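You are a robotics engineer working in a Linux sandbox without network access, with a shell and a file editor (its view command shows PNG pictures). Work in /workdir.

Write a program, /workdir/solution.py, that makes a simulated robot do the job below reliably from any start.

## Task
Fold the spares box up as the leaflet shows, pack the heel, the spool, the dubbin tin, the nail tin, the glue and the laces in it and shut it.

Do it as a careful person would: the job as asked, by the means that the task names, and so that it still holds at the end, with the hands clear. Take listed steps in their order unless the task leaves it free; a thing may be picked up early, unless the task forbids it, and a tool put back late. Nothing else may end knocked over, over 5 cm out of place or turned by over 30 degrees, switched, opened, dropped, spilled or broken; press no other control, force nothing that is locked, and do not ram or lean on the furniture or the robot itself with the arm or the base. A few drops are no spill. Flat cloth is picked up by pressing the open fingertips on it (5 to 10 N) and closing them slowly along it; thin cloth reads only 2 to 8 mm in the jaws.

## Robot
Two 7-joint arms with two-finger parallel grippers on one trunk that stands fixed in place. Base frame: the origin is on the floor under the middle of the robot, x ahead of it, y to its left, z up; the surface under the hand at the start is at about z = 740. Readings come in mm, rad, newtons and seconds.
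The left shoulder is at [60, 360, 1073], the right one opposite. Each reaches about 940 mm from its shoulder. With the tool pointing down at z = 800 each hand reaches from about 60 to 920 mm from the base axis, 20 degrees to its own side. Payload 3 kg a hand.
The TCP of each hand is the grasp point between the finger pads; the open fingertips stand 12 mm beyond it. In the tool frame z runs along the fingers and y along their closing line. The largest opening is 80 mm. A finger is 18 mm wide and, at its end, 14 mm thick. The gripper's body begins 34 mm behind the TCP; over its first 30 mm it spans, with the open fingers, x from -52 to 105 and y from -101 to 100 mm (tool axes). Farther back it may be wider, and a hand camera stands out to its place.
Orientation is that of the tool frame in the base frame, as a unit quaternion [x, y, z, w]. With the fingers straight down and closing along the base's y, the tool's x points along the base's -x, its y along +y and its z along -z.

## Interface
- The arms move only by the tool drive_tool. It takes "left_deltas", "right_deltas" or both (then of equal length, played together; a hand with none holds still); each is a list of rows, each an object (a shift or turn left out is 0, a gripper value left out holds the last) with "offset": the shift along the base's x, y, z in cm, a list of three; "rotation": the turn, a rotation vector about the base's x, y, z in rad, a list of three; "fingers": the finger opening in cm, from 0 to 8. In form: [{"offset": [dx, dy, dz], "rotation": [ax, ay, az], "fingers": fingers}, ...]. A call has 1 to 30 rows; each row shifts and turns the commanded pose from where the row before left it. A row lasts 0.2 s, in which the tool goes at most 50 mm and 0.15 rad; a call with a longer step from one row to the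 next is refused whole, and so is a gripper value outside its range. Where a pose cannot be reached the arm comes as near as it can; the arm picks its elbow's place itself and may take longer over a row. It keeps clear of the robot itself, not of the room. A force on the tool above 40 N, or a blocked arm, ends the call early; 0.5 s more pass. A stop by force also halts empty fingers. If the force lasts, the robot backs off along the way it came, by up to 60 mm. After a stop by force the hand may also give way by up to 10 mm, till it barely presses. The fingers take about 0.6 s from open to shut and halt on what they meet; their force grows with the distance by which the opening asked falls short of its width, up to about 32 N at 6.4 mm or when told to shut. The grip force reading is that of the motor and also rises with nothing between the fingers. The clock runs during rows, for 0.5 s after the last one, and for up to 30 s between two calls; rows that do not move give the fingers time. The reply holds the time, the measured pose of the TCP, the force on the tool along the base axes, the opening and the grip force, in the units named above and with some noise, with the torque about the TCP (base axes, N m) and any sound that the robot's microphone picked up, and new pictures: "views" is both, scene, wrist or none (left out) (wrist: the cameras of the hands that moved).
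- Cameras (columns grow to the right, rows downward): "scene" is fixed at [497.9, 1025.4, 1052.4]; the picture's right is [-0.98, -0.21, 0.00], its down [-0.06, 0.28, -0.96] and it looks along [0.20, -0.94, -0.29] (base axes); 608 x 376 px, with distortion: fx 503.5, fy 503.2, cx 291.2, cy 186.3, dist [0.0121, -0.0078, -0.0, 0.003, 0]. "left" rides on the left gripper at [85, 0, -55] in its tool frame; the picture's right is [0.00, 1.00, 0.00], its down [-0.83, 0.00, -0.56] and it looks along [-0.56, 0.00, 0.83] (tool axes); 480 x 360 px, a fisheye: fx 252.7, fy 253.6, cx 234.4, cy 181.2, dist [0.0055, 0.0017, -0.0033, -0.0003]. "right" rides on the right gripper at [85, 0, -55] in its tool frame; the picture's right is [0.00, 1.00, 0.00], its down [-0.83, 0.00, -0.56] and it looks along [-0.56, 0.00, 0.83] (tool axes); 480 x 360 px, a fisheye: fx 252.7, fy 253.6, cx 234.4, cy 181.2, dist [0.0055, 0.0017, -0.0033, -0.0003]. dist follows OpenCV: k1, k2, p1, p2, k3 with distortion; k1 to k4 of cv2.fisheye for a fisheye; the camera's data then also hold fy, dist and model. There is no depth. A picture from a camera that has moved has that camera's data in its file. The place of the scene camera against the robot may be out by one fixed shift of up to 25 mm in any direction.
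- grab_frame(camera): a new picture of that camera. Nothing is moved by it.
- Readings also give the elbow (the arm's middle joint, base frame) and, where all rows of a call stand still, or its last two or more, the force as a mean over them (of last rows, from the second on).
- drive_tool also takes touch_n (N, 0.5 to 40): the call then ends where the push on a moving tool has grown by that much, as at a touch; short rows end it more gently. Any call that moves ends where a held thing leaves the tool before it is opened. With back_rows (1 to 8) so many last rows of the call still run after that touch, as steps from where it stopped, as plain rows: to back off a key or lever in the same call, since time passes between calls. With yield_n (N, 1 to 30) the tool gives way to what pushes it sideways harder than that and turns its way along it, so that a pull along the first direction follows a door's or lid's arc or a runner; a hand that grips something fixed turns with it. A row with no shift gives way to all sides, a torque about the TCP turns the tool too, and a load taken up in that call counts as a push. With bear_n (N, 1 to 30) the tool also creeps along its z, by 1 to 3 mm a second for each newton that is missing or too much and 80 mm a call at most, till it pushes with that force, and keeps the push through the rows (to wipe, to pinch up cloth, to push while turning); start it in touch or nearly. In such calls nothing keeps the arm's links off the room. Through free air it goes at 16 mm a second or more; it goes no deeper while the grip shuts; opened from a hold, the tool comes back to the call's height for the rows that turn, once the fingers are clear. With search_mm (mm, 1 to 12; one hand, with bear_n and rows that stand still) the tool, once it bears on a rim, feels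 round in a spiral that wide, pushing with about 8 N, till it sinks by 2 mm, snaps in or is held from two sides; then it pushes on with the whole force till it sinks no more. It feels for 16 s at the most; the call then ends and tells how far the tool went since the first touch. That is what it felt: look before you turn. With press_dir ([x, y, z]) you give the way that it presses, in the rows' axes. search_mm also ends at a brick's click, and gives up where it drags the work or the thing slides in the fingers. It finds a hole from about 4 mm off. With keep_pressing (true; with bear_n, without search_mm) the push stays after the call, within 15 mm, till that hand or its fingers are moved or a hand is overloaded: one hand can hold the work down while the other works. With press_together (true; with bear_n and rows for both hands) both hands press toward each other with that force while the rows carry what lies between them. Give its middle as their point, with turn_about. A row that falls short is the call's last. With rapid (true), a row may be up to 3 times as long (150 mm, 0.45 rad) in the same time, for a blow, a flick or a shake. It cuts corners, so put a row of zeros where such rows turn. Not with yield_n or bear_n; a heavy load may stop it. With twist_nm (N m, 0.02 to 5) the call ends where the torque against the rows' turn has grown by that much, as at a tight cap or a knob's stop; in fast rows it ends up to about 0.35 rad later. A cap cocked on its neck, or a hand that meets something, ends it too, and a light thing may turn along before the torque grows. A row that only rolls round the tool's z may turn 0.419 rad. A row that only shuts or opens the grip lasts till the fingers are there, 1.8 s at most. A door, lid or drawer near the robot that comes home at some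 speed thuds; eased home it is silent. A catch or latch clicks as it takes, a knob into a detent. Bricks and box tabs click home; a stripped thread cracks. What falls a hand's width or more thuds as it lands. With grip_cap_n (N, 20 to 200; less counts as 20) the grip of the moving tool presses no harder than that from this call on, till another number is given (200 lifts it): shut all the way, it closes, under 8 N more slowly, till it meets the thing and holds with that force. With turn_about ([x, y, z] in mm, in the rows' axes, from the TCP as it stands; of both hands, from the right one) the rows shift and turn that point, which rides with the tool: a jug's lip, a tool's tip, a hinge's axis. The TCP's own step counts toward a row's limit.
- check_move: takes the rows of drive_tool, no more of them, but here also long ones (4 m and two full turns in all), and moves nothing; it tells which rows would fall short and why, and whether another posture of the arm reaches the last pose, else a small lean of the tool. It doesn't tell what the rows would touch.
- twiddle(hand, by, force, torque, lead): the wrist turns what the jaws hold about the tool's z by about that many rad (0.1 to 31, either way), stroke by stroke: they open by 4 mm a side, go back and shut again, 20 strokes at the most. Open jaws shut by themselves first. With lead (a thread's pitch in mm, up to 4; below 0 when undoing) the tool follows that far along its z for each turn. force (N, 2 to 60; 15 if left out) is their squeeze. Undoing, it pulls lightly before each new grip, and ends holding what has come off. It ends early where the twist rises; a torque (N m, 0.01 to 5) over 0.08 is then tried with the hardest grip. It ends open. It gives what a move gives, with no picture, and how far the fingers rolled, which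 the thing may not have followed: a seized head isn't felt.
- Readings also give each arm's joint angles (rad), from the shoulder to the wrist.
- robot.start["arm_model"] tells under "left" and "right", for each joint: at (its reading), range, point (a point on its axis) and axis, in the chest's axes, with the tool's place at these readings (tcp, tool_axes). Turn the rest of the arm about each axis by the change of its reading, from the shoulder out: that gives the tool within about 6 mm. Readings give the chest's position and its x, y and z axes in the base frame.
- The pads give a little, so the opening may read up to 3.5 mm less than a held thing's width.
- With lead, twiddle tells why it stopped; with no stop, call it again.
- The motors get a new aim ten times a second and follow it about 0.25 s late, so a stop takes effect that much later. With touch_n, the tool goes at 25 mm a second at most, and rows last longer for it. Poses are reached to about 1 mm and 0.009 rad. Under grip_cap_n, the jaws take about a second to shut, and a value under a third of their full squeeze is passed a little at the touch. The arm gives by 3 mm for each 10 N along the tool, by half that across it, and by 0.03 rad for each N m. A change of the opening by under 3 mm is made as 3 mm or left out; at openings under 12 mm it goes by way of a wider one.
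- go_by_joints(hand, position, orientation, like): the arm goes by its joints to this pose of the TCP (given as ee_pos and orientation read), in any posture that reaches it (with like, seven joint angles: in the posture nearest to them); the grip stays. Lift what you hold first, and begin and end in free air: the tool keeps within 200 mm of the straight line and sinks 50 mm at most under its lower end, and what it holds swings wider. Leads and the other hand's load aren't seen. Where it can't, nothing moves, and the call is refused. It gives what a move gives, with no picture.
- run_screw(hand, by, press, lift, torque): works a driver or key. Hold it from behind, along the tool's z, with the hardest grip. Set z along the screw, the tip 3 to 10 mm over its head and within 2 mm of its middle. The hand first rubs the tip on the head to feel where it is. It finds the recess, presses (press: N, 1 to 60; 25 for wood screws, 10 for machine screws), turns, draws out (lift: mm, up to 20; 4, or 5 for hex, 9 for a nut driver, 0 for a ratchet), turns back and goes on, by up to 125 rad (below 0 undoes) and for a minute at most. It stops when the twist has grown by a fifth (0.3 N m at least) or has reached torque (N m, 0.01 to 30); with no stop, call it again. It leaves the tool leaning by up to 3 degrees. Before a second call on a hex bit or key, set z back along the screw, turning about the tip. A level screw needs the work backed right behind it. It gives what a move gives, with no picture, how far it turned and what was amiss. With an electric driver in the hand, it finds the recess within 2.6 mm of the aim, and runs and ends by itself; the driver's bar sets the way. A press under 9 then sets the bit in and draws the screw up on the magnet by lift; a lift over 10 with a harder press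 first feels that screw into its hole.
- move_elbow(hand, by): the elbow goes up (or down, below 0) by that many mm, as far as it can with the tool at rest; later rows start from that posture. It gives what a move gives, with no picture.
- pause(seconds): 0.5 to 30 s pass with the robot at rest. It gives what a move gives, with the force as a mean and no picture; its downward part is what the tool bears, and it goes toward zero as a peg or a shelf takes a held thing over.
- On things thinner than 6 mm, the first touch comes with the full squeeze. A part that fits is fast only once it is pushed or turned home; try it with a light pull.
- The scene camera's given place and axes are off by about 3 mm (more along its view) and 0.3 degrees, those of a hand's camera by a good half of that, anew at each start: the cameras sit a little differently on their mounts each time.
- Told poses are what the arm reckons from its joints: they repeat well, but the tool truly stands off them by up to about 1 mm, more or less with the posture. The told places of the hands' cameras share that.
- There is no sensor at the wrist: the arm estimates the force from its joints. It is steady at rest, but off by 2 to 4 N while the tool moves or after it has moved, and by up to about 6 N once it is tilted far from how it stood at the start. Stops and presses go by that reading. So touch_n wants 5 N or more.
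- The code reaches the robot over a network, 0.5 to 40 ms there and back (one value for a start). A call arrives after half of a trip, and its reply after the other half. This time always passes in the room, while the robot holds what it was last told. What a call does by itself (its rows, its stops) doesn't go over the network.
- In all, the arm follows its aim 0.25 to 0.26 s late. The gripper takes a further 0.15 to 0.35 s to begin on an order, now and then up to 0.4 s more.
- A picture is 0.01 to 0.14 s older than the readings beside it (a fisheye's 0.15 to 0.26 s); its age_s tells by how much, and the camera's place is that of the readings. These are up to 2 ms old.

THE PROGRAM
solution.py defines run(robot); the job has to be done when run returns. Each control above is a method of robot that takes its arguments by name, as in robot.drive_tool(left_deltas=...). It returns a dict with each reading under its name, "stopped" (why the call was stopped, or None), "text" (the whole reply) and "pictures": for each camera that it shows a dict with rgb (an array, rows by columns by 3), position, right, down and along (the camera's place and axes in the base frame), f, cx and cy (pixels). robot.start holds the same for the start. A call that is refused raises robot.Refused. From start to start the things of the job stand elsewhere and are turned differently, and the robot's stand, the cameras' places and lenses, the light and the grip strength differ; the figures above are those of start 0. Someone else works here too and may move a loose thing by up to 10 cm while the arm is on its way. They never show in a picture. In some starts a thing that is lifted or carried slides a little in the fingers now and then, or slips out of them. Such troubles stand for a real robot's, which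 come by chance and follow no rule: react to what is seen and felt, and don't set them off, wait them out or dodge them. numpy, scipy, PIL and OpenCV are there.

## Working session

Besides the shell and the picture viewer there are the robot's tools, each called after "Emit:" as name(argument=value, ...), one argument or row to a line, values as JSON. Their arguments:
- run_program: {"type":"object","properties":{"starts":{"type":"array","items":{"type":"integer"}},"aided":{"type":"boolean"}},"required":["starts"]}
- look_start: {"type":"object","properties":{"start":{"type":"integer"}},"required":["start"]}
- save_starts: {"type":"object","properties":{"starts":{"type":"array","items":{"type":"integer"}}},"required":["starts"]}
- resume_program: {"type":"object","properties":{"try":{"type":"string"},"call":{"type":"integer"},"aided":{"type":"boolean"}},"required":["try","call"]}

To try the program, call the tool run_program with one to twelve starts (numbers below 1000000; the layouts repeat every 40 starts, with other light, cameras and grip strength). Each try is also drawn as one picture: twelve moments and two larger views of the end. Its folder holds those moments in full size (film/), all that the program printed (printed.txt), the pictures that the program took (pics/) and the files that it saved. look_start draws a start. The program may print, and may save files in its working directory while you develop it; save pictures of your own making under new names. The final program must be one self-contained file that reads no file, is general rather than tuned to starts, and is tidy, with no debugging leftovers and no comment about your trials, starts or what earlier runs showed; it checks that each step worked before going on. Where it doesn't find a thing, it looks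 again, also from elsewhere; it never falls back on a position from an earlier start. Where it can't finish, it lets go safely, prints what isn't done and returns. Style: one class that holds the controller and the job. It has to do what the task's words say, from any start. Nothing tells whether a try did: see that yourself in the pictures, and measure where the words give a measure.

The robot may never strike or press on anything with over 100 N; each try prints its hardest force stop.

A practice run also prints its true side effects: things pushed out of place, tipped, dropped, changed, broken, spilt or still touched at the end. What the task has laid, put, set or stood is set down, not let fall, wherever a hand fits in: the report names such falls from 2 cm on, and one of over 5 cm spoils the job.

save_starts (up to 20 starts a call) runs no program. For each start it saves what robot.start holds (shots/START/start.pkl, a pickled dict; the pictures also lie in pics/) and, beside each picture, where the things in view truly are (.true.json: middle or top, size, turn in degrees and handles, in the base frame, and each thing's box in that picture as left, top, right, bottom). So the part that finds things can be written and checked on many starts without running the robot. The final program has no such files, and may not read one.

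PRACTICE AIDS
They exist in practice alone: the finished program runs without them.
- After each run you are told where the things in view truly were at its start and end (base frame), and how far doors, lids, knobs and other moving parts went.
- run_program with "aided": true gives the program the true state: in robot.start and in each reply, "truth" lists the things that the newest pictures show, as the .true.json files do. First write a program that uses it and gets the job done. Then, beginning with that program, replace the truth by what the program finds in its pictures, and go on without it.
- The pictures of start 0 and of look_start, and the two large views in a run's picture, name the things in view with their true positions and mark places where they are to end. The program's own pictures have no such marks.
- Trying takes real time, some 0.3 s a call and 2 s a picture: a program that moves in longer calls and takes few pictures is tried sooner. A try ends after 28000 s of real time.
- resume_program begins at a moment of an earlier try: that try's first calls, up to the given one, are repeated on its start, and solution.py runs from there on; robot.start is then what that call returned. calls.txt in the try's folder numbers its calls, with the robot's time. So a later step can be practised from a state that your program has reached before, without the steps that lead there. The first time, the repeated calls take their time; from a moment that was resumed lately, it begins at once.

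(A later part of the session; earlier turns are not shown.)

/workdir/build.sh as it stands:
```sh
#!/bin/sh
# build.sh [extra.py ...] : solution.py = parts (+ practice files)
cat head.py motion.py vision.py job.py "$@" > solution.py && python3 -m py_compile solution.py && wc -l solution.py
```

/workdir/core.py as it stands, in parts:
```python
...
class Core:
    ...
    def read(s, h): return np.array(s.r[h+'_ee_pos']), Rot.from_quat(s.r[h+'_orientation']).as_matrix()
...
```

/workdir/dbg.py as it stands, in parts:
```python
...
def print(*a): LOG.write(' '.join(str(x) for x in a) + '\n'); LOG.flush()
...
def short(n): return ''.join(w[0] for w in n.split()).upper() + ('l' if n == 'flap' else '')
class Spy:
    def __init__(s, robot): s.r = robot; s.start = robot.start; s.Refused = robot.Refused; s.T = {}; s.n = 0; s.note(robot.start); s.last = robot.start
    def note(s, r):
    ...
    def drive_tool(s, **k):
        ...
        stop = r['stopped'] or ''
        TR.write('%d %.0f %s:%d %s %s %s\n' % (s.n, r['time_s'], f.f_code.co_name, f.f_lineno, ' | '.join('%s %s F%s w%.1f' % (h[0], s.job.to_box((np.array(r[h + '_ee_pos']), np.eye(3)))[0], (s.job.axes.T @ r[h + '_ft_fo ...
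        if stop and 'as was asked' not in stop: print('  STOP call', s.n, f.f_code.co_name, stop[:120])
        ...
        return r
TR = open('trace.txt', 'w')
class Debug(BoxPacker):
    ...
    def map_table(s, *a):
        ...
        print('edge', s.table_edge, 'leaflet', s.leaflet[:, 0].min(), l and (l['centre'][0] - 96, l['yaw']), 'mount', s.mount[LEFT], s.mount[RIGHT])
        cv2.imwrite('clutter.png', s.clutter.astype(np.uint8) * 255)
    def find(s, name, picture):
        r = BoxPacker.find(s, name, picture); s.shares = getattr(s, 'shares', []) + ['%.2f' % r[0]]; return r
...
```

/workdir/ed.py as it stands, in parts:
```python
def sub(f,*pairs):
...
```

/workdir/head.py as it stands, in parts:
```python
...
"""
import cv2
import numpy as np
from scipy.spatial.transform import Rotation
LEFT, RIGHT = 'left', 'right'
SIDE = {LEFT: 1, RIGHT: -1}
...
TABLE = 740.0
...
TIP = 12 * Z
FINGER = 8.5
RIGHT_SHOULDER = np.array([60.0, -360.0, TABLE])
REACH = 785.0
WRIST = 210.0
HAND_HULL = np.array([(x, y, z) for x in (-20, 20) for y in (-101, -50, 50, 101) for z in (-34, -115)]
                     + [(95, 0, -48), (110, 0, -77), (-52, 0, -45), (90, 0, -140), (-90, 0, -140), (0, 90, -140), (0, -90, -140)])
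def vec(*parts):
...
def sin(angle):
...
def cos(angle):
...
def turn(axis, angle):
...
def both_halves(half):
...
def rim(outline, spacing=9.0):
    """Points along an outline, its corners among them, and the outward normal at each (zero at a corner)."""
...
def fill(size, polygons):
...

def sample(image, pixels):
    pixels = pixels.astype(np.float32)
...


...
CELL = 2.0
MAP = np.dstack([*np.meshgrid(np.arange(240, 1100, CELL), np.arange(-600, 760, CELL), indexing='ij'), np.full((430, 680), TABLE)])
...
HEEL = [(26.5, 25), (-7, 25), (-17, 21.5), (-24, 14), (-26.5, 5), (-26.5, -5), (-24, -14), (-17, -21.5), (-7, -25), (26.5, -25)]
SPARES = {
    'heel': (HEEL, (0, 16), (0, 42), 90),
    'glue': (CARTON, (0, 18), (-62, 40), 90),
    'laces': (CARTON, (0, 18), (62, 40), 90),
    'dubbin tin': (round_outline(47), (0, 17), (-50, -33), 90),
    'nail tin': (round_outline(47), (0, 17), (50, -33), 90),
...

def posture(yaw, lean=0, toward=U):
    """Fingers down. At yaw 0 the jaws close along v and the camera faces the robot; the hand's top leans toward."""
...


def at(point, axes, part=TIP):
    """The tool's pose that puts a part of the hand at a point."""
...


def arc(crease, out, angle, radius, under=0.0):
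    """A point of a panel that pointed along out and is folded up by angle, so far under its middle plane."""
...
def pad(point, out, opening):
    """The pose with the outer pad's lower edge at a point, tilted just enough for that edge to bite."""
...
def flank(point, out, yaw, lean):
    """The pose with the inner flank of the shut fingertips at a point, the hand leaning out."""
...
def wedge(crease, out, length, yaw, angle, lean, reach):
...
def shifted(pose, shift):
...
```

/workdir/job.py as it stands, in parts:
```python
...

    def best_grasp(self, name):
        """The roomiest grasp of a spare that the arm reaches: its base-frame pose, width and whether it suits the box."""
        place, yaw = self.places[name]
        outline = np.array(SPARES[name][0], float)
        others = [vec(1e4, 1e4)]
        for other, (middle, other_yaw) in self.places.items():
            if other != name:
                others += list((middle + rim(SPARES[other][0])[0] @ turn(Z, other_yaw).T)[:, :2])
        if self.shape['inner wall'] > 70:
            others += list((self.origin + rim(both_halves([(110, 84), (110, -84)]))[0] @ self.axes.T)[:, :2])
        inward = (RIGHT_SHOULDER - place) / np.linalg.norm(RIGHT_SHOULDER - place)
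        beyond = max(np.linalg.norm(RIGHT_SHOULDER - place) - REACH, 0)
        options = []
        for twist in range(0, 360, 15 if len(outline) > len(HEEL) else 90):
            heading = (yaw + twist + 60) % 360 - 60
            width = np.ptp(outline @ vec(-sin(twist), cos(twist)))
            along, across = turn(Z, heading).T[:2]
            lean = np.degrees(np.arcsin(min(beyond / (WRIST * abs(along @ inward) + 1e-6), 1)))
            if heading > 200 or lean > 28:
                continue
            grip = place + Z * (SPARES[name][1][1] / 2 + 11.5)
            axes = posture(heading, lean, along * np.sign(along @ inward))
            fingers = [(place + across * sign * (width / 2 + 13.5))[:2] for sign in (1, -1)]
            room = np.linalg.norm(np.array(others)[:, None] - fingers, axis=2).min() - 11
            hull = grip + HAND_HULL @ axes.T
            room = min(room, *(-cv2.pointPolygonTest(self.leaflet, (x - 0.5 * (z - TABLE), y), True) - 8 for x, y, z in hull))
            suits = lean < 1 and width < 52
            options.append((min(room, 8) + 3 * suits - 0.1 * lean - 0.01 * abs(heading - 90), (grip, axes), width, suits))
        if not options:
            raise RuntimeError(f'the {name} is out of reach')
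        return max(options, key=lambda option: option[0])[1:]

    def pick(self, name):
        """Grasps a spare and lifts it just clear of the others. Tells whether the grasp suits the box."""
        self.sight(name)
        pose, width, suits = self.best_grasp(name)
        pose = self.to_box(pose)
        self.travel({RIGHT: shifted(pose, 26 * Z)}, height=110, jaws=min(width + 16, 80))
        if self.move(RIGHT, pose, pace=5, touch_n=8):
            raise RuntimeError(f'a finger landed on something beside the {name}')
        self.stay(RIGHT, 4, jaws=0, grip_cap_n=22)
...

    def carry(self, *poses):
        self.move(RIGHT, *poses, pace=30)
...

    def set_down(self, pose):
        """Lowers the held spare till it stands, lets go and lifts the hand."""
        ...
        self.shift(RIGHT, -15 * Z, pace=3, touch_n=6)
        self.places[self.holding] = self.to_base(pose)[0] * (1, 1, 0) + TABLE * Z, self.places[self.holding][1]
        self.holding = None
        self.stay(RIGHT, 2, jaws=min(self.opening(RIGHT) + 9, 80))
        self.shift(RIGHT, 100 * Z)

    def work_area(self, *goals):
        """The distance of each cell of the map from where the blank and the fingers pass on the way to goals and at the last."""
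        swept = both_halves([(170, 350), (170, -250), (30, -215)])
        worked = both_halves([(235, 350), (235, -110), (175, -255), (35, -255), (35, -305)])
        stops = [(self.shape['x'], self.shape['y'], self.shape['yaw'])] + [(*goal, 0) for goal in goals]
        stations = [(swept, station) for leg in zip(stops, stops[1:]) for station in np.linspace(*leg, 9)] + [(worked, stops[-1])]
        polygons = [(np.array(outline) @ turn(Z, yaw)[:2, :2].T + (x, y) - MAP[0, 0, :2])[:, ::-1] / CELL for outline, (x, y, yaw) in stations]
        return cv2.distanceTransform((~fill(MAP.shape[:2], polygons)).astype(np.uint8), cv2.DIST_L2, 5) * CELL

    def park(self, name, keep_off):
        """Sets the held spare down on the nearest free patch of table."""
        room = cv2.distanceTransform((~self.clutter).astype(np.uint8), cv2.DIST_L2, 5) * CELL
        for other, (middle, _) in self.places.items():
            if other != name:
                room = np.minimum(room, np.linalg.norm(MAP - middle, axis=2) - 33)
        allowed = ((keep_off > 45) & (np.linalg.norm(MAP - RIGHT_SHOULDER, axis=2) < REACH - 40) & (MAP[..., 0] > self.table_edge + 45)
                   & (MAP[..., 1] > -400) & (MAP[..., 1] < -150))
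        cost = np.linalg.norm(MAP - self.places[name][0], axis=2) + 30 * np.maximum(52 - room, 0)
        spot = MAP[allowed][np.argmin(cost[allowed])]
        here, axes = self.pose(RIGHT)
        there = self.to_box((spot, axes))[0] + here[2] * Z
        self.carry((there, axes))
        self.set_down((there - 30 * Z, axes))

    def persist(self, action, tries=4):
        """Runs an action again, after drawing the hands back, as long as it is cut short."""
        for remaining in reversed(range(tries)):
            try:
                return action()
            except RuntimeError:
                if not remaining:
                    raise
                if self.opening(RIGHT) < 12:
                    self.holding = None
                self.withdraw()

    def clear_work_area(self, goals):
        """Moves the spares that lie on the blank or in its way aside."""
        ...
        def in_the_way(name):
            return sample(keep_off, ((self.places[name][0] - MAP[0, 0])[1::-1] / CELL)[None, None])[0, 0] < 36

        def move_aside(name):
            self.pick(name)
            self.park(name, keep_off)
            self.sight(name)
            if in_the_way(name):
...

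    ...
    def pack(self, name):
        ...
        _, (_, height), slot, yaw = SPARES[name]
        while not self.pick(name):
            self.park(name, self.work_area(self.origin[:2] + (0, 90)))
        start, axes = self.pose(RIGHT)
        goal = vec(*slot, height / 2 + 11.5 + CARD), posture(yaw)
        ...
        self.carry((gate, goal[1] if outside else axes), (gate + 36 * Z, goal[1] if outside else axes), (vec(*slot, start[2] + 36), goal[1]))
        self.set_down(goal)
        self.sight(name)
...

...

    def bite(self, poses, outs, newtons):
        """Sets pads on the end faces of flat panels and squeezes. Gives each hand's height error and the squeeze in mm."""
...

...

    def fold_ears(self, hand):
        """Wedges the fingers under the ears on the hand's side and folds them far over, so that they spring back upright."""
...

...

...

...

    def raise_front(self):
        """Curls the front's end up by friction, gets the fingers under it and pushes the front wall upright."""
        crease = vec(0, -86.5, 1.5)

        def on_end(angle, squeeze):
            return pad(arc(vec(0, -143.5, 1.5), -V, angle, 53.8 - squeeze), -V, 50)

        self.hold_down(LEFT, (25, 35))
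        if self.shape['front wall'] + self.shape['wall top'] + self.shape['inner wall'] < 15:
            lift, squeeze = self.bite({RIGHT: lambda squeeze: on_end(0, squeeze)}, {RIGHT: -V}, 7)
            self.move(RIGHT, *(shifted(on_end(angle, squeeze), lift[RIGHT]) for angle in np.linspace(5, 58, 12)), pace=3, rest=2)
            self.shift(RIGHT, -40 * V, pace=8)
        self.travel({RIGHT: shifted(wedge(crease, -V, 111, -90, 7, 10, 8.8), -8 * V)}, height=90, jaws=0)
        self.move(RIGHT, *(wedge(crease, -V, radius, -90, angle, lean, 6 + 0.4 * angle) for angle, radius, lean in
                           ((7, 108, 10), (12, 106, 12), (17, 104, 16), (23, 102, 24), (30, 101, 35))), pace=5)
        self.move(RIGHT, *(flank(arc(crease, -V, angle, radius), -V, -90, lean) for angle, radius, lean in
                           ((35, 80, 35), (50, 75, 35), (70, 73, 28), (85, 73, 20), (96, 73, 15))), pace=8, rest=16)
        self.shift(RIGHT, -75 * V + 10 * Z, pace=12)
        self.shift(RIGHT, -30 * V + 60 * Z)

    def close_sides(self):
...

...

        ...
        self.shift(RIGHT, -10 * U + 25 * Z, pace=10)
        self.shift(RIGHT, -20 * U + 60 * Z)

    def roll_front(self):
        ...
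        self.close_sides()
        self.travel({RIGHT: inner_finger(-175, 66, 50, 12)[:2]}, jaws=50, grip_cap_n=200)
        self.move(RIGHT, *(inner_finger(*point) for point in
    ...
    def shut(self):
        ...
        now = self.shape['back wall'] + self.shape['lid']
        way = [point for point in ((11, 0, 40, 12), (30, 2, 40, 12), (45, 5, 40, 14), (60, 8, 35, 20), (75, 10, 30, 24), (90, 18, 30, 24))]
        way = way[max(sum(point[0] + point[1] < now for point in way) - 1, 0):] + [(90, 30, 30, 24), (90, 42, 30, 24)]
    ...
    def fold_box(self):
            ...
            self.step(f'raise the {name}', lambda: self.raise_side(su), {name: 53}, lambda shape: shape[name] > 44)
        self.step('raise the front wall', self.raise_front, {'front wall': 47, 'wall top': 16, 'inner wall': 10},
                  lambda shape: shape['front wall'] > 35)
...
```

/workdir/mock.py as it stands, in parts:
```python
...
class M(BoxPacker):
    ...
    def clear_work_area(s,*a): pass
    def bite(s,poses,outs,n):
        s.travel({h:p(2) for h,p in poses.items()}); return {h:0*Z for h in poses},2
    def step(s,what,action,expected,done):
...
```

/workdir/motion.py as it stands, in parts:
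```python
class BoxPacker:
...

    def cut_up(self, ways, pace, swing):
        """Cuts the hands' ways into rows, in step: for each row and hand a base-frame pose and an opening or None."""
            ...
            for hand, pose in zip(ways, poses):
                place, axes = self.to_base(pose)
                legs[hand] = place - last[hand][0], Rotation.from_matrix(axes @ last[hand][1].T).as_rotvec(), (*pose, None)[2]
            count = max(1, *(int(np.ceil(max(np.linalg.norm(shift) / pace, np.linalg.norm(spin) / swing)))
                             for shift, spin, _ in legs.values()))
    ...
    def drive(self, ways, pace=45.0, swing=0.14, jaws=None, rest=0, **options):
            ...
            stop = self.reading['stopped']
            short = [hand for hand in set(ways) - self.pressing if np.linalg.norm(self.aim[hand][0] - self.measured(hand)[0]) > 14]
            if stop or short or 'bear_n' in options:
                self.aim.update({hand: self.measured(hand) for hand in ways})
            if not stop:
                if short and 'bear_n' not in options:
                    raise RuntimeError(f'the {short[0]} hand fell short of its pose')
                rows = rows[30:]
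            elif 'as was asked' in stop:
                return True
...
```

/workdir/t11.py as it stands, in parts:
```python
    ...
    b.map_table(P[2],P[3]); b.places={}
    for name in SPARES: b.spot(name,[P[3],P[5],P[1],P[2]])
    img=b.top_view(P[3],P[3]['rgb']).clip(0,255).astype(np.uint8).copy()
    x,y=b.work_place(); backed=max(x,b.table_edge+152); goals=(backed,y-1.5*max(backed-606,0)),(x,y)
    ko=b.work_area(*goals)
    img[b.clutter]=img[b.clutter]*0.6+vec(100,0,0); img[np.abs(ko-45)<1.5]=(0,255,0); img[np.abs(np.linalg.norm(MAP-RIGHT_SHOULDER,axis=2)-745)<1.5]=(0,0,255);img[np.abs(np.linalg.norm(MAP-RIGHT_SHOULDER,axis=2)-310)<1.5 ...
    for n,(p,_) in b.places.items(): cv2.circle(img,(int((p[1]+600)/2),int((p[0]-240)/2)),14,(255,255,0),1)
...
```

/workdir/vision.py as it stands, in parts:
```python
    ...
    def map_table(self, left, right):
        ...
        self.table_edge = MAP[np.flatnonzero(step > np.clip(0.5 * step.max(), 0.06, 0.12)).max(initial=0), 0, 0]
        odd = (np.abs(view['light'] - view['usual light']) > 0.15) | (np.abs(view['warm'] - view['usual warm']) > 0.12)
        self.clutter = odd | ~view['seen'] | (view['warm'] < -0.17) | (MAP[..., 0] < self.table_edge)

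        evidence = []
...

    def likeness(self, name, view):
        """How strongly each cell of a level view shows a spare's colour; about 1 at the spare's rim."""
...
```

View /workdir/v/a.png

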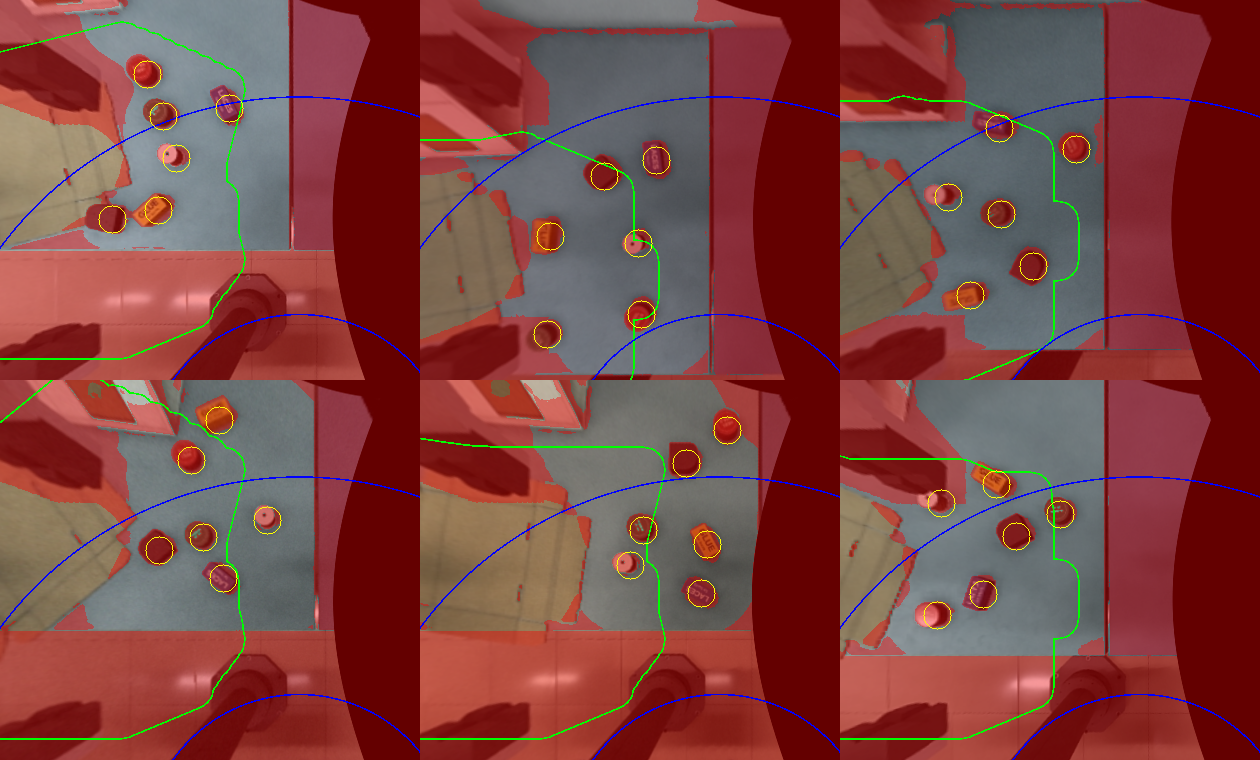

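```bash
cd /workdir && cp -r head.py motion.py vision.py job.py dbg.py old/ && python3 - <<'P'
from ed import sub
sub('head.py',
("import cv2\n","from contextlib import suppress\n\nimport cv2\n"),
("""RIGHT_SHOULDER = np.array([60.0, -360.0, TABLE])
REACH = 785.0
WRIST = 210.0
""","""SHOULDER = {hand: np.array([60.0, 360.0 * side, 1073.0]) for hand, side in SIDE.items()}
UNDER_SHOULDER = SHOULDER[RIGHT] * (1, 1, 0) + TABLE * Z
REACH = 785.0
WRIST, WRIST_OFFSET, WRIST_RANGE = 210.0, 88.0, (207.0, 714.0)
"""),
("""def at(point, axes, part=TIP):""",'''def within_reach(hand, place, axes):
    """The tool's axes at a base-frame place, leant as little as it takes for the arm to get there."""
    for lean in sorted(range(-20, 21), key=abs):
        leant = turn(np.cross(Z, place - SHOULDER[hand]), lean) @ axes
        x, y, z = (place - SHOULDER[hand]) @ leant
        if WRIST_RANGE[0] < np.hypot(z - WRIST, np.hypot(x, y) - WRIST_OFFSET) < WRIST_RANGE[1]:
            return leant
    return axes


def at(point, axes, part=TIP):'''),
("""def sample(image, pixels):""",'''def distance_from(mask):
    """For each cell of the table's map, how far the nearest cell of a mask is."""
    return cv2.distanceTransform((~mask).astype(np.uint8), cv2.DIST_L2, 5) * CELL


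def cell_of(points):
    """Where points lie in the table's map, as column and row."""
    return (points[..., 1::-1] - MAP[0, 0, 1::-1]) / CELL


def sample(image, pixels):'''),
("""def posture(yaw, lean=0, toward=U):""",'''def footprint(name, place, yaw):
    return place + rim(SPARES[name][0])[0] @ turn(Z, yaw).T


def finger_prints(place, heading, width):
    """The outlines of the two fingertips that stand open around a spare."""
    return [place + rim([(x, sign * (width / 2 + y)) for x, y in ((-9, 8), (9, 8), (9, 21), (-9, 21))])[0] @ turn(Z, heading).T for sign in (1, -1)]


def posture(yaw, lean=0, toward=U):'''))
sub('motion.py',
("""                place, axes = self.to_base(pose)
                legs""","""                place, axes = self.to_base(pose)
                axes = within_reach(hand, place, axes)
                legs"""),
("""            short = [hand for hand in set(ways) - self.pressing if np.linalg.norm(self.aim[hand][0] - self.measured(hand)[0]) > 14]
            if stop or short or 'bear_n' in options:
                self.aim.update({hand: self.measured(hand) for hand in ways})
            if not stop:
                if short and 'bear_n' not in options:
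                    raise RuntimeError(f'the {short[0]} hand fell short of its pose')
                rows = rows[30:]
""","""            missed = {hand: self.missed(hand) for hand in set(ways) - self.pressing}
            self.aim.update({hand: self.measured(hand) for hand in ways if stop or 'bear_n' in options or missed.get(hand, 0) > 4})
            if not stop:
                if max(missed.values(), default=0) > 14 and 'bear_n' not in options:
                    raise RuntimeError(f'the {max(missed, key=missed.get)} hand fell short of its pose')
                rows = rows[30:]
"""),
("""    def cut_up(self""",'''    def missed(self, hand):
        """By how much the hand is off its aim, beyond what the arm gives under its load."""
        (place, axes), (aimed, aimed_axes) = self.measured(hand), self.aim[hand]
        off = np.linalg.norm(place - aimed) + 80 * Rotation.from_matrix(axes @ aimed_axes.T).magnitude()
        return off - 0.7 * np.linalg.norm(self.force(hand))

    def cut_up(self'''),
("""            self.holding = None
            self.shift(RIGHT, -Z * max(self.pose(RIGHT)[0][2] - 16, 0), pace=5, touch_n=6)
            self.stay(RIGHT, 3, jaws=min(self.opening(RIGHT) + 10, 80))
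        for hand in sorted(SIDE, key=lambda each: each in self.pressing):
            if hand in self.pressing:
                self.release(hand)
            if self.pose(hand)[0][2] < 125:
                self.stay(hand, 2, jaws=min(self.opening(hand) + 12, 80))
                self.shift(hand, -self.pose(hand)[1][:, 2] * 60, pace=12)
                self.shift(hand, Z * max(150 - self.pose(hand)[0][2], 0))
""","""            self.holding = None
            with suppress(RuntimeError):
                self.shift(RIGHT, -Z * max(self.pose(RIGHT)[0][2] - 16, 0), pace=5, touch_n=6)
        for hand in sorted(SIDE, key=lambda each: each in self.pressing):
            if self.pose(hand)[0][2] < 125:
                with suppress(RuntimeError):
                    if hand in self.pressing:
                        self.release(hand)
                    self.stay(hand, 3, jaws=min(self.opening(hand) + 10, 80))
                    self.shift(hand, -self.pose(hand)[1][:, 2] * 60, pace=12)
                with suppress(RuntimeError):
                    self.shift(hand, V * SIDE[hand] * 40 + Z * max(150 - self.pose(hand)[0][2], 0))
        self.pressing.clear()
"""))
s=open('vision.py').read().replace('RIGHT_SHOULDER','UNDER_SHOULDER'); open('vision.py','w').write(s)
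sub('vision.py',
("""        for name in SPARES:
            self.spot(name, [wide[1], pictures[3], first[1], wide[0]])
""","""        for name in SPARES:
            self.spot(name, [wide[1], pictures[3], first[1], wide[0]])
        self.map_clutter(wide[1])
"""),
("""        \"\"\"The table's front edge, what lies or can't be seen on the right, and the ground that the leaflet stands on.\"\"\"""",
 """        \"\"\"The table's front edge and the ground that the leaflet stands on.\"\"\""""),
("""        odd = (np.abs(view['light'] - view['usual light']) > 0.15) | (np.abs(view['warm'] - view['usual warm']) > 0.12)
        self.clutter = odd | ~view['seen'] | (view['warm'] < -0.17) | (MAP[..., 0] < self.table_edge)
""",""),
("""    def likeness(self""",'''    def map_clutter(self, picture):
        """Marks what isn't free table, the spares apart: other things, the next table and what can't be seen."""
        view = self.level_view(picture)
        odd = (np.abs(view['light'] - view['usual light']) > 0.2) | (np.abs(view['warm'] - view['usual warm']) > 0.12)
        for place, _ in self.places.values():
            odd &= np.linalg.norm(MAP - place, axis=2) > 55
        off_table = (view['usual warm'] < -0.17) | (MAP[..., 0] < self.table_edge)
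        self.clutter = odd | ~view['seen'] | (distance_from(off_table) < 12)

    def likeness(self'''))
s=open('job.py').read().replace('RIGHT_SHOULDER','UNDER_SHOULDER')
def cut(s,a,b,new):
    i=s.index(a); j=s.index(b,i); return s[:i]+new+s[j:]
s=cut(s,'    def best_grasp','    def carry','''    def best_grasp(self, name):
        """The roomiest grasp of a spare that the arm reaches: its heading, its lean, its base-frame pose and its width."""
        place, yaw = self.places[name]
        outline = np.array(SPARES[name][0], float)
        others = [footprint(other, *where) for other, where in self.places.items() if other != name]
        if self.shape['inner wall'] > 70:
            others.append(self.origin + rim(both_halves([(110, 84), (110, -84)]))[0] @ self.axes.T)
        others = np.vstack(others + [UNDER_SHOULDER])
        inward = (UNDER_SHOULDER - place) / np.linalg.norm(UNDER_SHOULDER - place)
        beyond = max(np.linalg.norm(UNDER_SHOULDER - place) - REACH, 0)
        options = []
        for twist in range(0, 360, 15 if len(outline) > len(HEEL) else 90):
            heading = (yaw + twist + 60) % 360 - 60
            width = np.ptp(outline @ vec(-sin(twist), cos(twist)))
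            along = turn(Z, heading)[:, 0]
            lean = np.degrees(np.arcsin(min(beyond / (WRIST * abs(along @ inward) + 1e-6), 1)))
            if heading > 200 or lean > 28:
                continue
            grip = place + Z * (SPARES[name][1][1] / 2 + 11.5)
            axes = posture(heading, lean, along * np.sign(along @ inward))
            room = np.linalg.norm(others[:, None] - np.vstack(finger_prints(place, heading, width)), axis=2).min() - 4
            hull = grip + HAND_HULL @ axes.T
            room = min(room, *(-cv2.pointPolygonTest(self.leaflet, (x - 0.5 * (z - TABLE), y), True) - 8 for x, y, z in hull))
            merit = min(room, 8) + 3 * (lean < 1 and width < 52) - 0.1 * lean - 0.01 * abs(heading - 90)
            options.append((merit, heading, lean, (grip, axes), width))
        if not options:
            raise RuntimeError(f'the {name} is out of reach')
        return max(options, key=lambda option: option[0])[1:]

    def pick(self, name):
        """Grasps a spare and lifts it just clear of the others. Gives the grasp's heading and whether it suits the box."""
        self.sight(name)
        heading, lean, pose, width = self.best_grasp(name)
        pose = self.to_box(pose)
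        self.travel({RIGHT: shifted(pose, 26 * Z)}, height=110, jaws=min(width + 16, 80))
        if self.move(RIGHT, pose, pace=5, touch_n=8):
            raise RuntimeError(f'a finger landed on something beside the {name}')
        self.stay(RIGHT, 4, jaws=0, grip_cap_n=22)
        if self.opening(RIGHT) < 12:
            raise RuntimeError(f'the {name} was not between the fingers')
        self.holding = name
        self.shift(RIGHT, 30 * Z, pace=15)
        return heading, lean < 1 and width < 52

''')
s=cut(s,'    def work_area','    def persist','''    def work_area(self, *goals):
        """The distance of each cell of the map from where the blank and the fingers pass on the way to goals and at the last."""
        swept = both_halves([(168, 350), (168, -175), (115, -175), (115, -203)])
        worked = both_halves([(220, 350), (220, -110), (170, -185), (115, -185), (115, -210), (25, -210), (25, -295)])
        stops = [(self.shape['x'], self.shape['y'], self.shape['yaw'])] + [(*goal, 0) for goal in goals]
        stations = [(swept, station) for leg in zip(stops, stops[1:]) for station in np.linspace(*leg, 17)] + [(worked, stops[-1])]
        return distance_from(fill(MAP.shape[:2], [cell_of(np.array(outline) @ turn(Z, yaw)[:2, :2].T + (x, y)) for outline, (x, y, yaw) in stations]))

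    def parking_place(self, name, yaw, width, keep_off):
        """A free patch for a spare, toward the table's end, that leaves finger room for it and for its neighbours."""
        others = [other for other in self.places if other != name]
        taken = [footprint(other, *self.places[other]) for other in others]
        reserved = []
        for other in others:
            with suppress(RuntimeError):
                heading, _, (place, _), other_width = self.best_grasp(other)
                reserved += finger_prints(place, heading, other_width)
        taken, reserved = (fill(MAP.shape[:2], map(cell_of, outlines)) for outlines in (taken, reserved))
        distance = np.linalg.norm(MAP - UNDER_SHOULDER, axis=2)
        spots = MAP[(keep_off > 45) & (distance > 330) & (distance < REACH - 30) & (MAP[..., 1] > -420) & (MAP[..., 1] < -130)][::3]
        room = np.min([sample(distance_from(mask), cell_of(spots[:, None] + points)).min(axis=1) for mask, points in
                       ((taken | reserved | self.clutter, footprint(name, 0, yaw)), (taken, np.vstack(finger_prints(0, 90, width))))], axis=0)
        if room.max() < 3:
            raise RuntimeError(f'there is no room to put the {name} aside')
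        cost = 0.5 * spots[:, 1] + 0.2 * np.linalg.norm(spots - self.places[name][0], axis=1) + 3 * np.maximum(14 - room, 0) + 100 * np.maximum(6 - room, 0)
        return spots[np.argmin(cost)]

    def park(self, name, heading, keep_off):
        """Sets the held spare down out of the way, turned as it will lie in the box."""
        yaw = self.places[name][1] + 90 - heading
        spot = self.parking_place(name, yaw, self.opening(RIGHT), keep_off)
        here, axes = self.pose(RIGHT)
        there = self.to_box((spot, axes))[0] + here[2] * Z, turn(Z, 90 - heading) @ axes
        self.carry(there)
        self.set_down(shifted(there, -30 * Z), yaw)

''')
s=cut(s,'    def bite','    def fold_ears','''    def clamp_ears(self, on_ear):
        """Sets a pad on the end face of each ear and squeezes. Gives each hand's height error and the squeeze in mm."""
        self.travel({hand: shifted(on_ear(hand, 0, -4.5), 6 * Z) for hand in SIDE}, jaws=50)
        lift = {}
        for hand in SIDE:
            beside = on_ear(hand, 0, -4.5)
            on_table = self.move(hand, shifted(beside, -4 * Z), pace=2, touch_n=5)
            lift[hand] = Z * (max((self.pose(hand)[0] - beside[0])[2], -0.6) + 0.1 if on_table else -2.0)
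        self.drive({hand: [shifted(on_ear(hand, 0, -4.5), lift[hand])] for hand in SIDE}, pace=8, rest=2)
        idle, squeeze = self.force(LEFT) - self.force(RIGHT), 3.0
        while squeeze < 13:
            self.drive({hand: [shifted(on_ear(hand, 0, squeeze), lift[hand])] for hand in SIDE}, pace=2.5, rest=2)
            missing = 15 - (self.force(LEFT) - self.force(RIGHT) - idle) @ V / 2
            if missing < 1.5:
                return lift, squeeze
            squeeze += min(missing / 2.5, 3)
        raise RuntimeError('the pads found no edge to bite on')

    def peel_ears(self, su, goal):
        """Clamps one side's ears between both hands, takes the blank to goal and lifts the ears' ends by friction."""
        names = {hand: f"{'near' if su < 0 else 'far'} {'back' if side > 0 else 'front'} ear" for hand, side in SIDE.items()}
        begin = {hand: self.shape[name] * (self.shape[name] > 5) for hand, name in names.items()}

        def on_ear(hand, angle, squeeze):
            out = V * SIDE[hand]
            return pad(arc(vec(su * 144, 0, 1.5) + out * 83.3, out, max(angle, begin[hand]), EAR - squeeze), out, 50)

        lift, squeeze = self.clamp_ears(on_ear)

        def ways(angles):
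            return {hand: [shifted(on_ear(hand, angle, squeeze), lift[hand]) for angle in angles] for hand in SIDE}

        self.drive(ways([4]), pace=2.5)
        if np.linalg.norm(self.origin[:2] - goal) > 5 or abs(self.shape['yaw']) > 2:
            stations = [(self.origin + (vec(*goal, TABLE) - self.origin) * share, turn(Z, self.shape['yaw'] * (1 - share)))
                        for share in np.linspace(0, 1, 9)[1:]]
            self.drive({hand: [self.to_box((origin + axes @ way[0][0], axes @ way[0][1])) for origin, axes in stations]
                        for hand, way in ways([4]).items()}, pace=8, swing=0.03, rest=1)
            self.origin, self.axes = stations[-1]
            self.shape.update(x=goal[0], y=goal[1], yaw=0.0)
        self.drive(ways(np.linspace(5, 38, 26)), rest=3)
        self.drive({hand: [shifted(self.pose(hand), V * side * 28)] for hand, side in SIDE.items()}, pace=8)

''')
s=cut(s,'    def raise_front','        self.move(RIGHT, *(flank(arc(crease, -V','''    def raise_front(self):
        """Tilts the blank by an ear to get the fingers under the front's end, and pushes the front wall upright."""
        crease, grip = vec(0, -86.5, 1.5), arc(vec(111.5, 81, 1.5), U, self.shape['far side'], 32, -38)

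        def tilted(angle):
            corner, axes = vec(-108, -197, 0), turn(vec(-0.1, 1, 0), -angle)
            return corner + axes @ (grip - corner), axes @ posture(0)

        self.travel({LEFT: tilted(0)}, jaws=30)
        self.stay(LEFT, 3, jaws=0, grip_cap_n=200)
        self.move(LEFT, *map(tilted, (7, 14, 21)), pace=8)
        self.travel({RIGHT: flank(vec(0, -208, 20), -V, -90, 50)}, jaws=0)
        self.shift(RIGHT, 26 * V, pace=8)
        self.move(LEFT, *map(tilted, (14, 7, 2)), pace=6)
        self.stay(LEFT, 3, jaws=30)
        self.hold_down(LEFT, (25, 35))
        self.move(RIGHT, *(wedge(crease, -V, 109, -90, *point) for point in ((16, 50, 14), (22, 45, 17), (30, 38, 22))), pace=5)
''')
open('job.py','w').write(s)
sub('job.py',
('''    def set_down(self, pose):''','''    def set_down(self, pose, yaw):'''),
("+ TABLE * Z, self.places[self.holding][1]","+ TABLE * Z, yaw"),
("""            return sample(keep_off, ((self.places[name][0] - MAP[0, 0])[1::-1] / CELL)[None, None])[0, 0] < 36
""","""            return sample(keep_off, cell_of(footprint(name, *self.places[name]))[None]).min() < 7
"""),
("""            self.pick(name)
            self.park(name, keep_off)
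""","""            self.park(name, self.pick(name)[0], keep_off)
"""),
("""        while not self.pick(name):
            self.park(name, self.work_area(self.origin[:2] + (0, 90)))
""","""        heading, suits = self.pick(name)
        if not suits:
            self.park(name, heading, self.work_area(self.origin[:2] + (0, 90)))
            heading, _ = self.pick(name)
"""),
("self.set_down(goal)","self.set_down(goal, self.places[name][1] + yaw - heading)"),
("""        self.shift(RIGHT, -20 * U + 60 * Z)
""","""        self.move(RIGHT, (vec(-83, -120, 105), self.pose(RIGHT)[1]), (vec(-60, -205, 125), posture(60)))
"""),
("self.travel({RIGHT: inner_finger(-175, 66, 50, 12)[:2]}, jaws=50, grip_cap_n=200)","self.travel({RIGHT: inner_finger(-190, 66, 50, 12)[:2]}, height=125, jaws=50, grip_cap_n=200)"),
("{'front wall': 47, 'wall top': 16, 'inner wall': 10}","{'front wall': 48, 'wall top': 2}"),
("way = [point for point in ((11, 0, 40, 12), (30, 2, 40, 12), (45, 5, 40, 14), (60, 8, 35, 20), (75, 10, 30, 24), (90, 18, 30, 24))]","way = [(11, 0, 40, 12), (30, 2, 40, 12), (45, 5, 40, 14), (60, 8, 35, 20), (75, 10, 30, 24), (90, 18, 30, 24)]"))
x=open('x2.py').read(); geo=x[x.index('def fk'):x.index('def run')]
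sub('dbg.py',
("class Spy:",geo+"class Spy:"),
("stop[:90], r.get('heard') or '')); TR.flush()","stop[:60], r.get('heard') or '')); TR.flush()\n        c = clear(s.M, r); JT.write('%d %s\\n' % (s.n, c)); JT.flush()"),
("s.last = robot.start","s.last = robot.start; s.M = robot.start.get('arm_model') or __import__('json').load(open('/workdir/runs/043_start20/model.json'))"),
("TR = open('trace.txt', 'w')","TR = open('trace.txt', 'w'); JT = open('joints.txt', 'w')"),
("        cv2.imwrite('clutter.png', s.clutter.astype(np.uint8) * 255)\n","""    def missed(s, hand):
        m = BoxPacker.missed(s, hand)
        if m > 4 and not s.reading['stopped'] and sys._getframe(1).f_locals.get('options', {}).get('bear_n') is None:
            d = [{'offset': list((s.aim[hand][0] - s.measured(hand)[0]) / 10), 'rotation': list(Rotation.from_matrix(s.aim[hand][1] @ s.measured(hand)[1].T).as_rotvec())}]
            s.robot.n += 1; why = s.robot.r.check_move(**{hand + '_deltas': d})['text'][:140].replace('\\n', ' ')
            print('  MISS call', s.robot.n - 1, hand, '%.0f' % m, why)
        return m
"""))
P
sed -i "s/RIGHT_SHOULDER/UNDER_SHOULDER/g" t11.py; sed -i "s/    def bite(s,poses,outs,n):/    def clamp_ears(s,on):/; s/s.travel({h:p(2) for h,p in poses.items()}); return {h:0\*Z for h in poses},2/s.travel({h:on(h,0,2) for h in SIDE}); return {h:0*Z for h in SIDE},2/" mock.py
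./build.sh dbg.py && python3 mock.py "[(250,678,476),(300,756,494),(498,953,684),(400,812,547)]"
```

```text
1236 solution.py
250 678 [438.   0. 740.] {} LEAF {'fold the front ears r': 29, 'fold the back ears l': 29, 'raise the far side l': -6, 'fold the far wing l': -26}
300 756 [516.   0. 740.] {} LEAF {'fold the front ears r': 29, 'fold the back ears l': 29, 'raise the far side l': -6, 'fold the far wing l': -26}
498 953 [633.   0. 740.] {'lift the far ears l': 677, 'lift the far ears r': 703, 'raise the far side l': 694, 'fold the far wing l': 702} LEAF {}
400 812 [560.   0. 740.] {'raise the far side l': 694, 'fold the far wing l': 702} LEAF {'raise the far side l': 5, 'fold the far wing l': -14}
```

```bash
cd /workdir && ls -d runs/055* runs/057* | tr '\n' ' '; cat > t11.py <<'P'
exec(open('off.py').read())
import time
out=[]
for d in sys.argv[1:]:
    b=job_of(d,6); recs=records(d); P=[dev(b,r) for r in recs[:6]]
    b.map_table(P[2],P[3]); b.places={}
    for name in SPARES: b.spot(name,[P[3],P[5],P[1],P[2]])
    b.map_clutter(P[3])
    img=b.top_view(P[3],P[3]['rgb']).clip(0,255).astype(np.uint8).copy()
    x,y=b.work_place(); backed=max(x,b.table_edge+152); goals=(backed,y-1.5*max(backed-606,0)),(x,y)
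    ko=b.work_area(*goals); t=time.time(); n=0
    for name in sorted([n for n in b.places if sample(ko,cell_of(footprint(n,*b.places[n]))[None]).min()<7],key=lambda e:b.places[e][0][1]):
        h,lean,pose,w=b.best_grasp(name); yaw=b.places[name][1]+90-h; n+=1
        try: b.places[name]=b.parking_place(name,yaw,w,ko),yaw
        except RuntimeError as e: print(d,e)
    print(d,n,'%.1f'%(time.time()-t),[(int(g[0]),int(g[1]),int(g[3])) for g in map(b.best_grasp,b.places)])
    img[b.clutter]=img[b.clutter]*0.6+vec(100,0,0); img[np.abs(ko-45)<1.5]=(0,255,0); img[np.abs(np.linalg.norm(MAP-UNDER_SHOULDER,axis=2)-755)<1.5]=(0,0,255)
    for n,w in b.places.items():
        cv2.polylines(img,[cell_of(footprint(n,*w)).astype(np.int32)],True,(255,255,0),1); h,_,(p,_),wd=b.best_grasp(n)
        cv2.polylines(img,[cell_of(f).astype(np.int32) for f in finger_prints(p,h,wd)],True,(0,255,255),1)
    out.append(img[20:360,80:390][::-1,::-1])
while len(out)%4: out.append(out[0]*0)
cv2.imwrite('v/a.png',np.vstack([np.hstack(out[i:i+4]) for i in range(0,len(out),4)])[...,::-1])
P
python3 t11.py runs/057_start{1,22,34,35,20,32,0,29}
```

```text
runs/055_start0 runs/055_start1 runs/055_start20 runs/055_start22 runs/055_start24 runs/055_start29 runs/055_start32 runs/055_start35 runs/057_start0 runs/057_start1 runs/057_start20 runs/057_start22 runs/057_start29 runs/057_start32 runs/057_start34 runs/057_start35 runs/057_start1 5 0.4 [(90, 0, 50), (90, 0, 30), (26, 0, 30), (90, 0, 46), (90, 0, 47), (90, 0, 35)]
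runs/057_start22 2 0.2 [(131, 0, 50), (90, 0, 30), (8, 0, 30), (90, 0, 46), (90, 0, 46), (92, 0, 35)]
runs/057_start34 4 0.3 [(90, 0, 50), (90, 0, 30), (79, 0, 30), (90, 0, 46), (83, 0, 47), (90, 0, 35)]
runs/057_start35 3 0.2 [(90, 0, 50), (22, 25, 60), (51, 0, 30), (90, 0, 46), (90, 0, 47), (92, 0, 35)]
runs/057_start20 1 0.1 [(87, 0, 50), (28, 0, 30), (60, 0, 30), (90, 0, 46), (158, 16, 46), (90, 0, 35)]
runs/057_start32 4 0.3 [(90, 0, 50), (58, 0, 30), (90, 0, 30), (86, 0, 46), (90, 0, 47), (90, 0, 35)]
runs/057_start0 4 0.3 [(1, 17, 50), (90, 0, 30), (90, 0, 30), (90, 0, 47), (90, 0, 47), (83, 0, 36)]
runs/057_start29 4 0.3 [(90, 0, 50), (90, 0, 30), (45, 2, 60), (90, 0, 46), (83, 0, 46), (90, 0, 35)]
```

View /workdir/v/a.png

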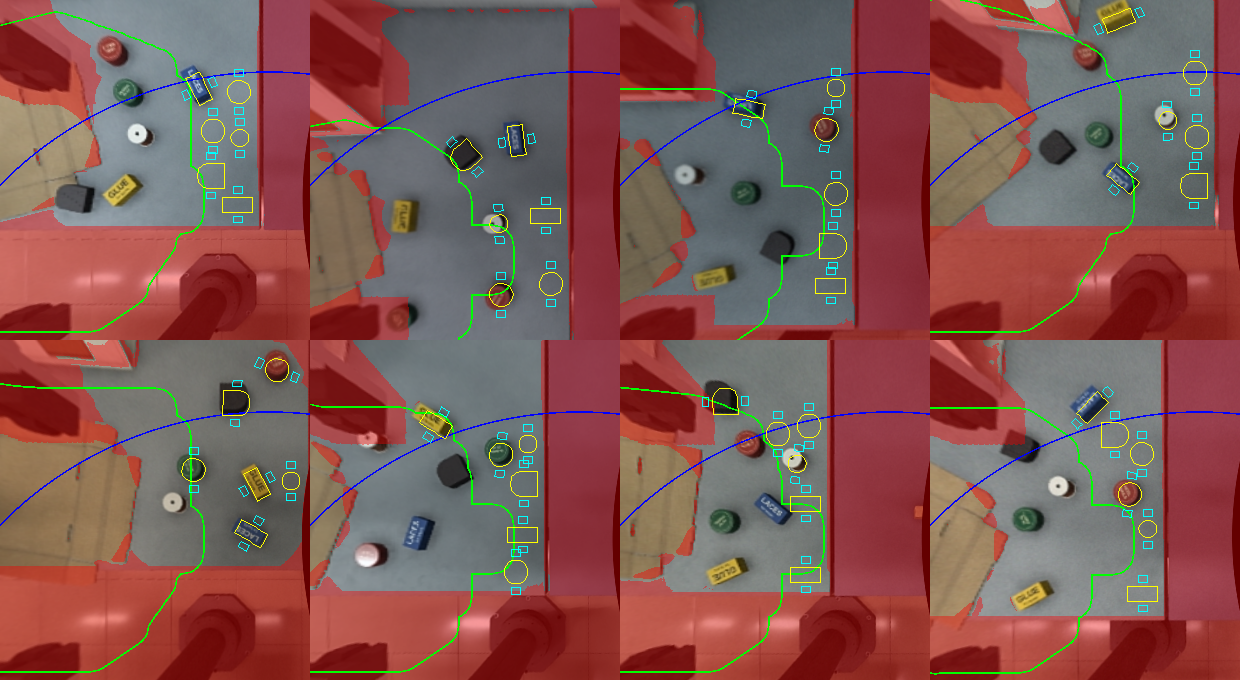

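```bash
cd /workdir && ./build.sh dbg.py
```

```text
1236 solution.py
```

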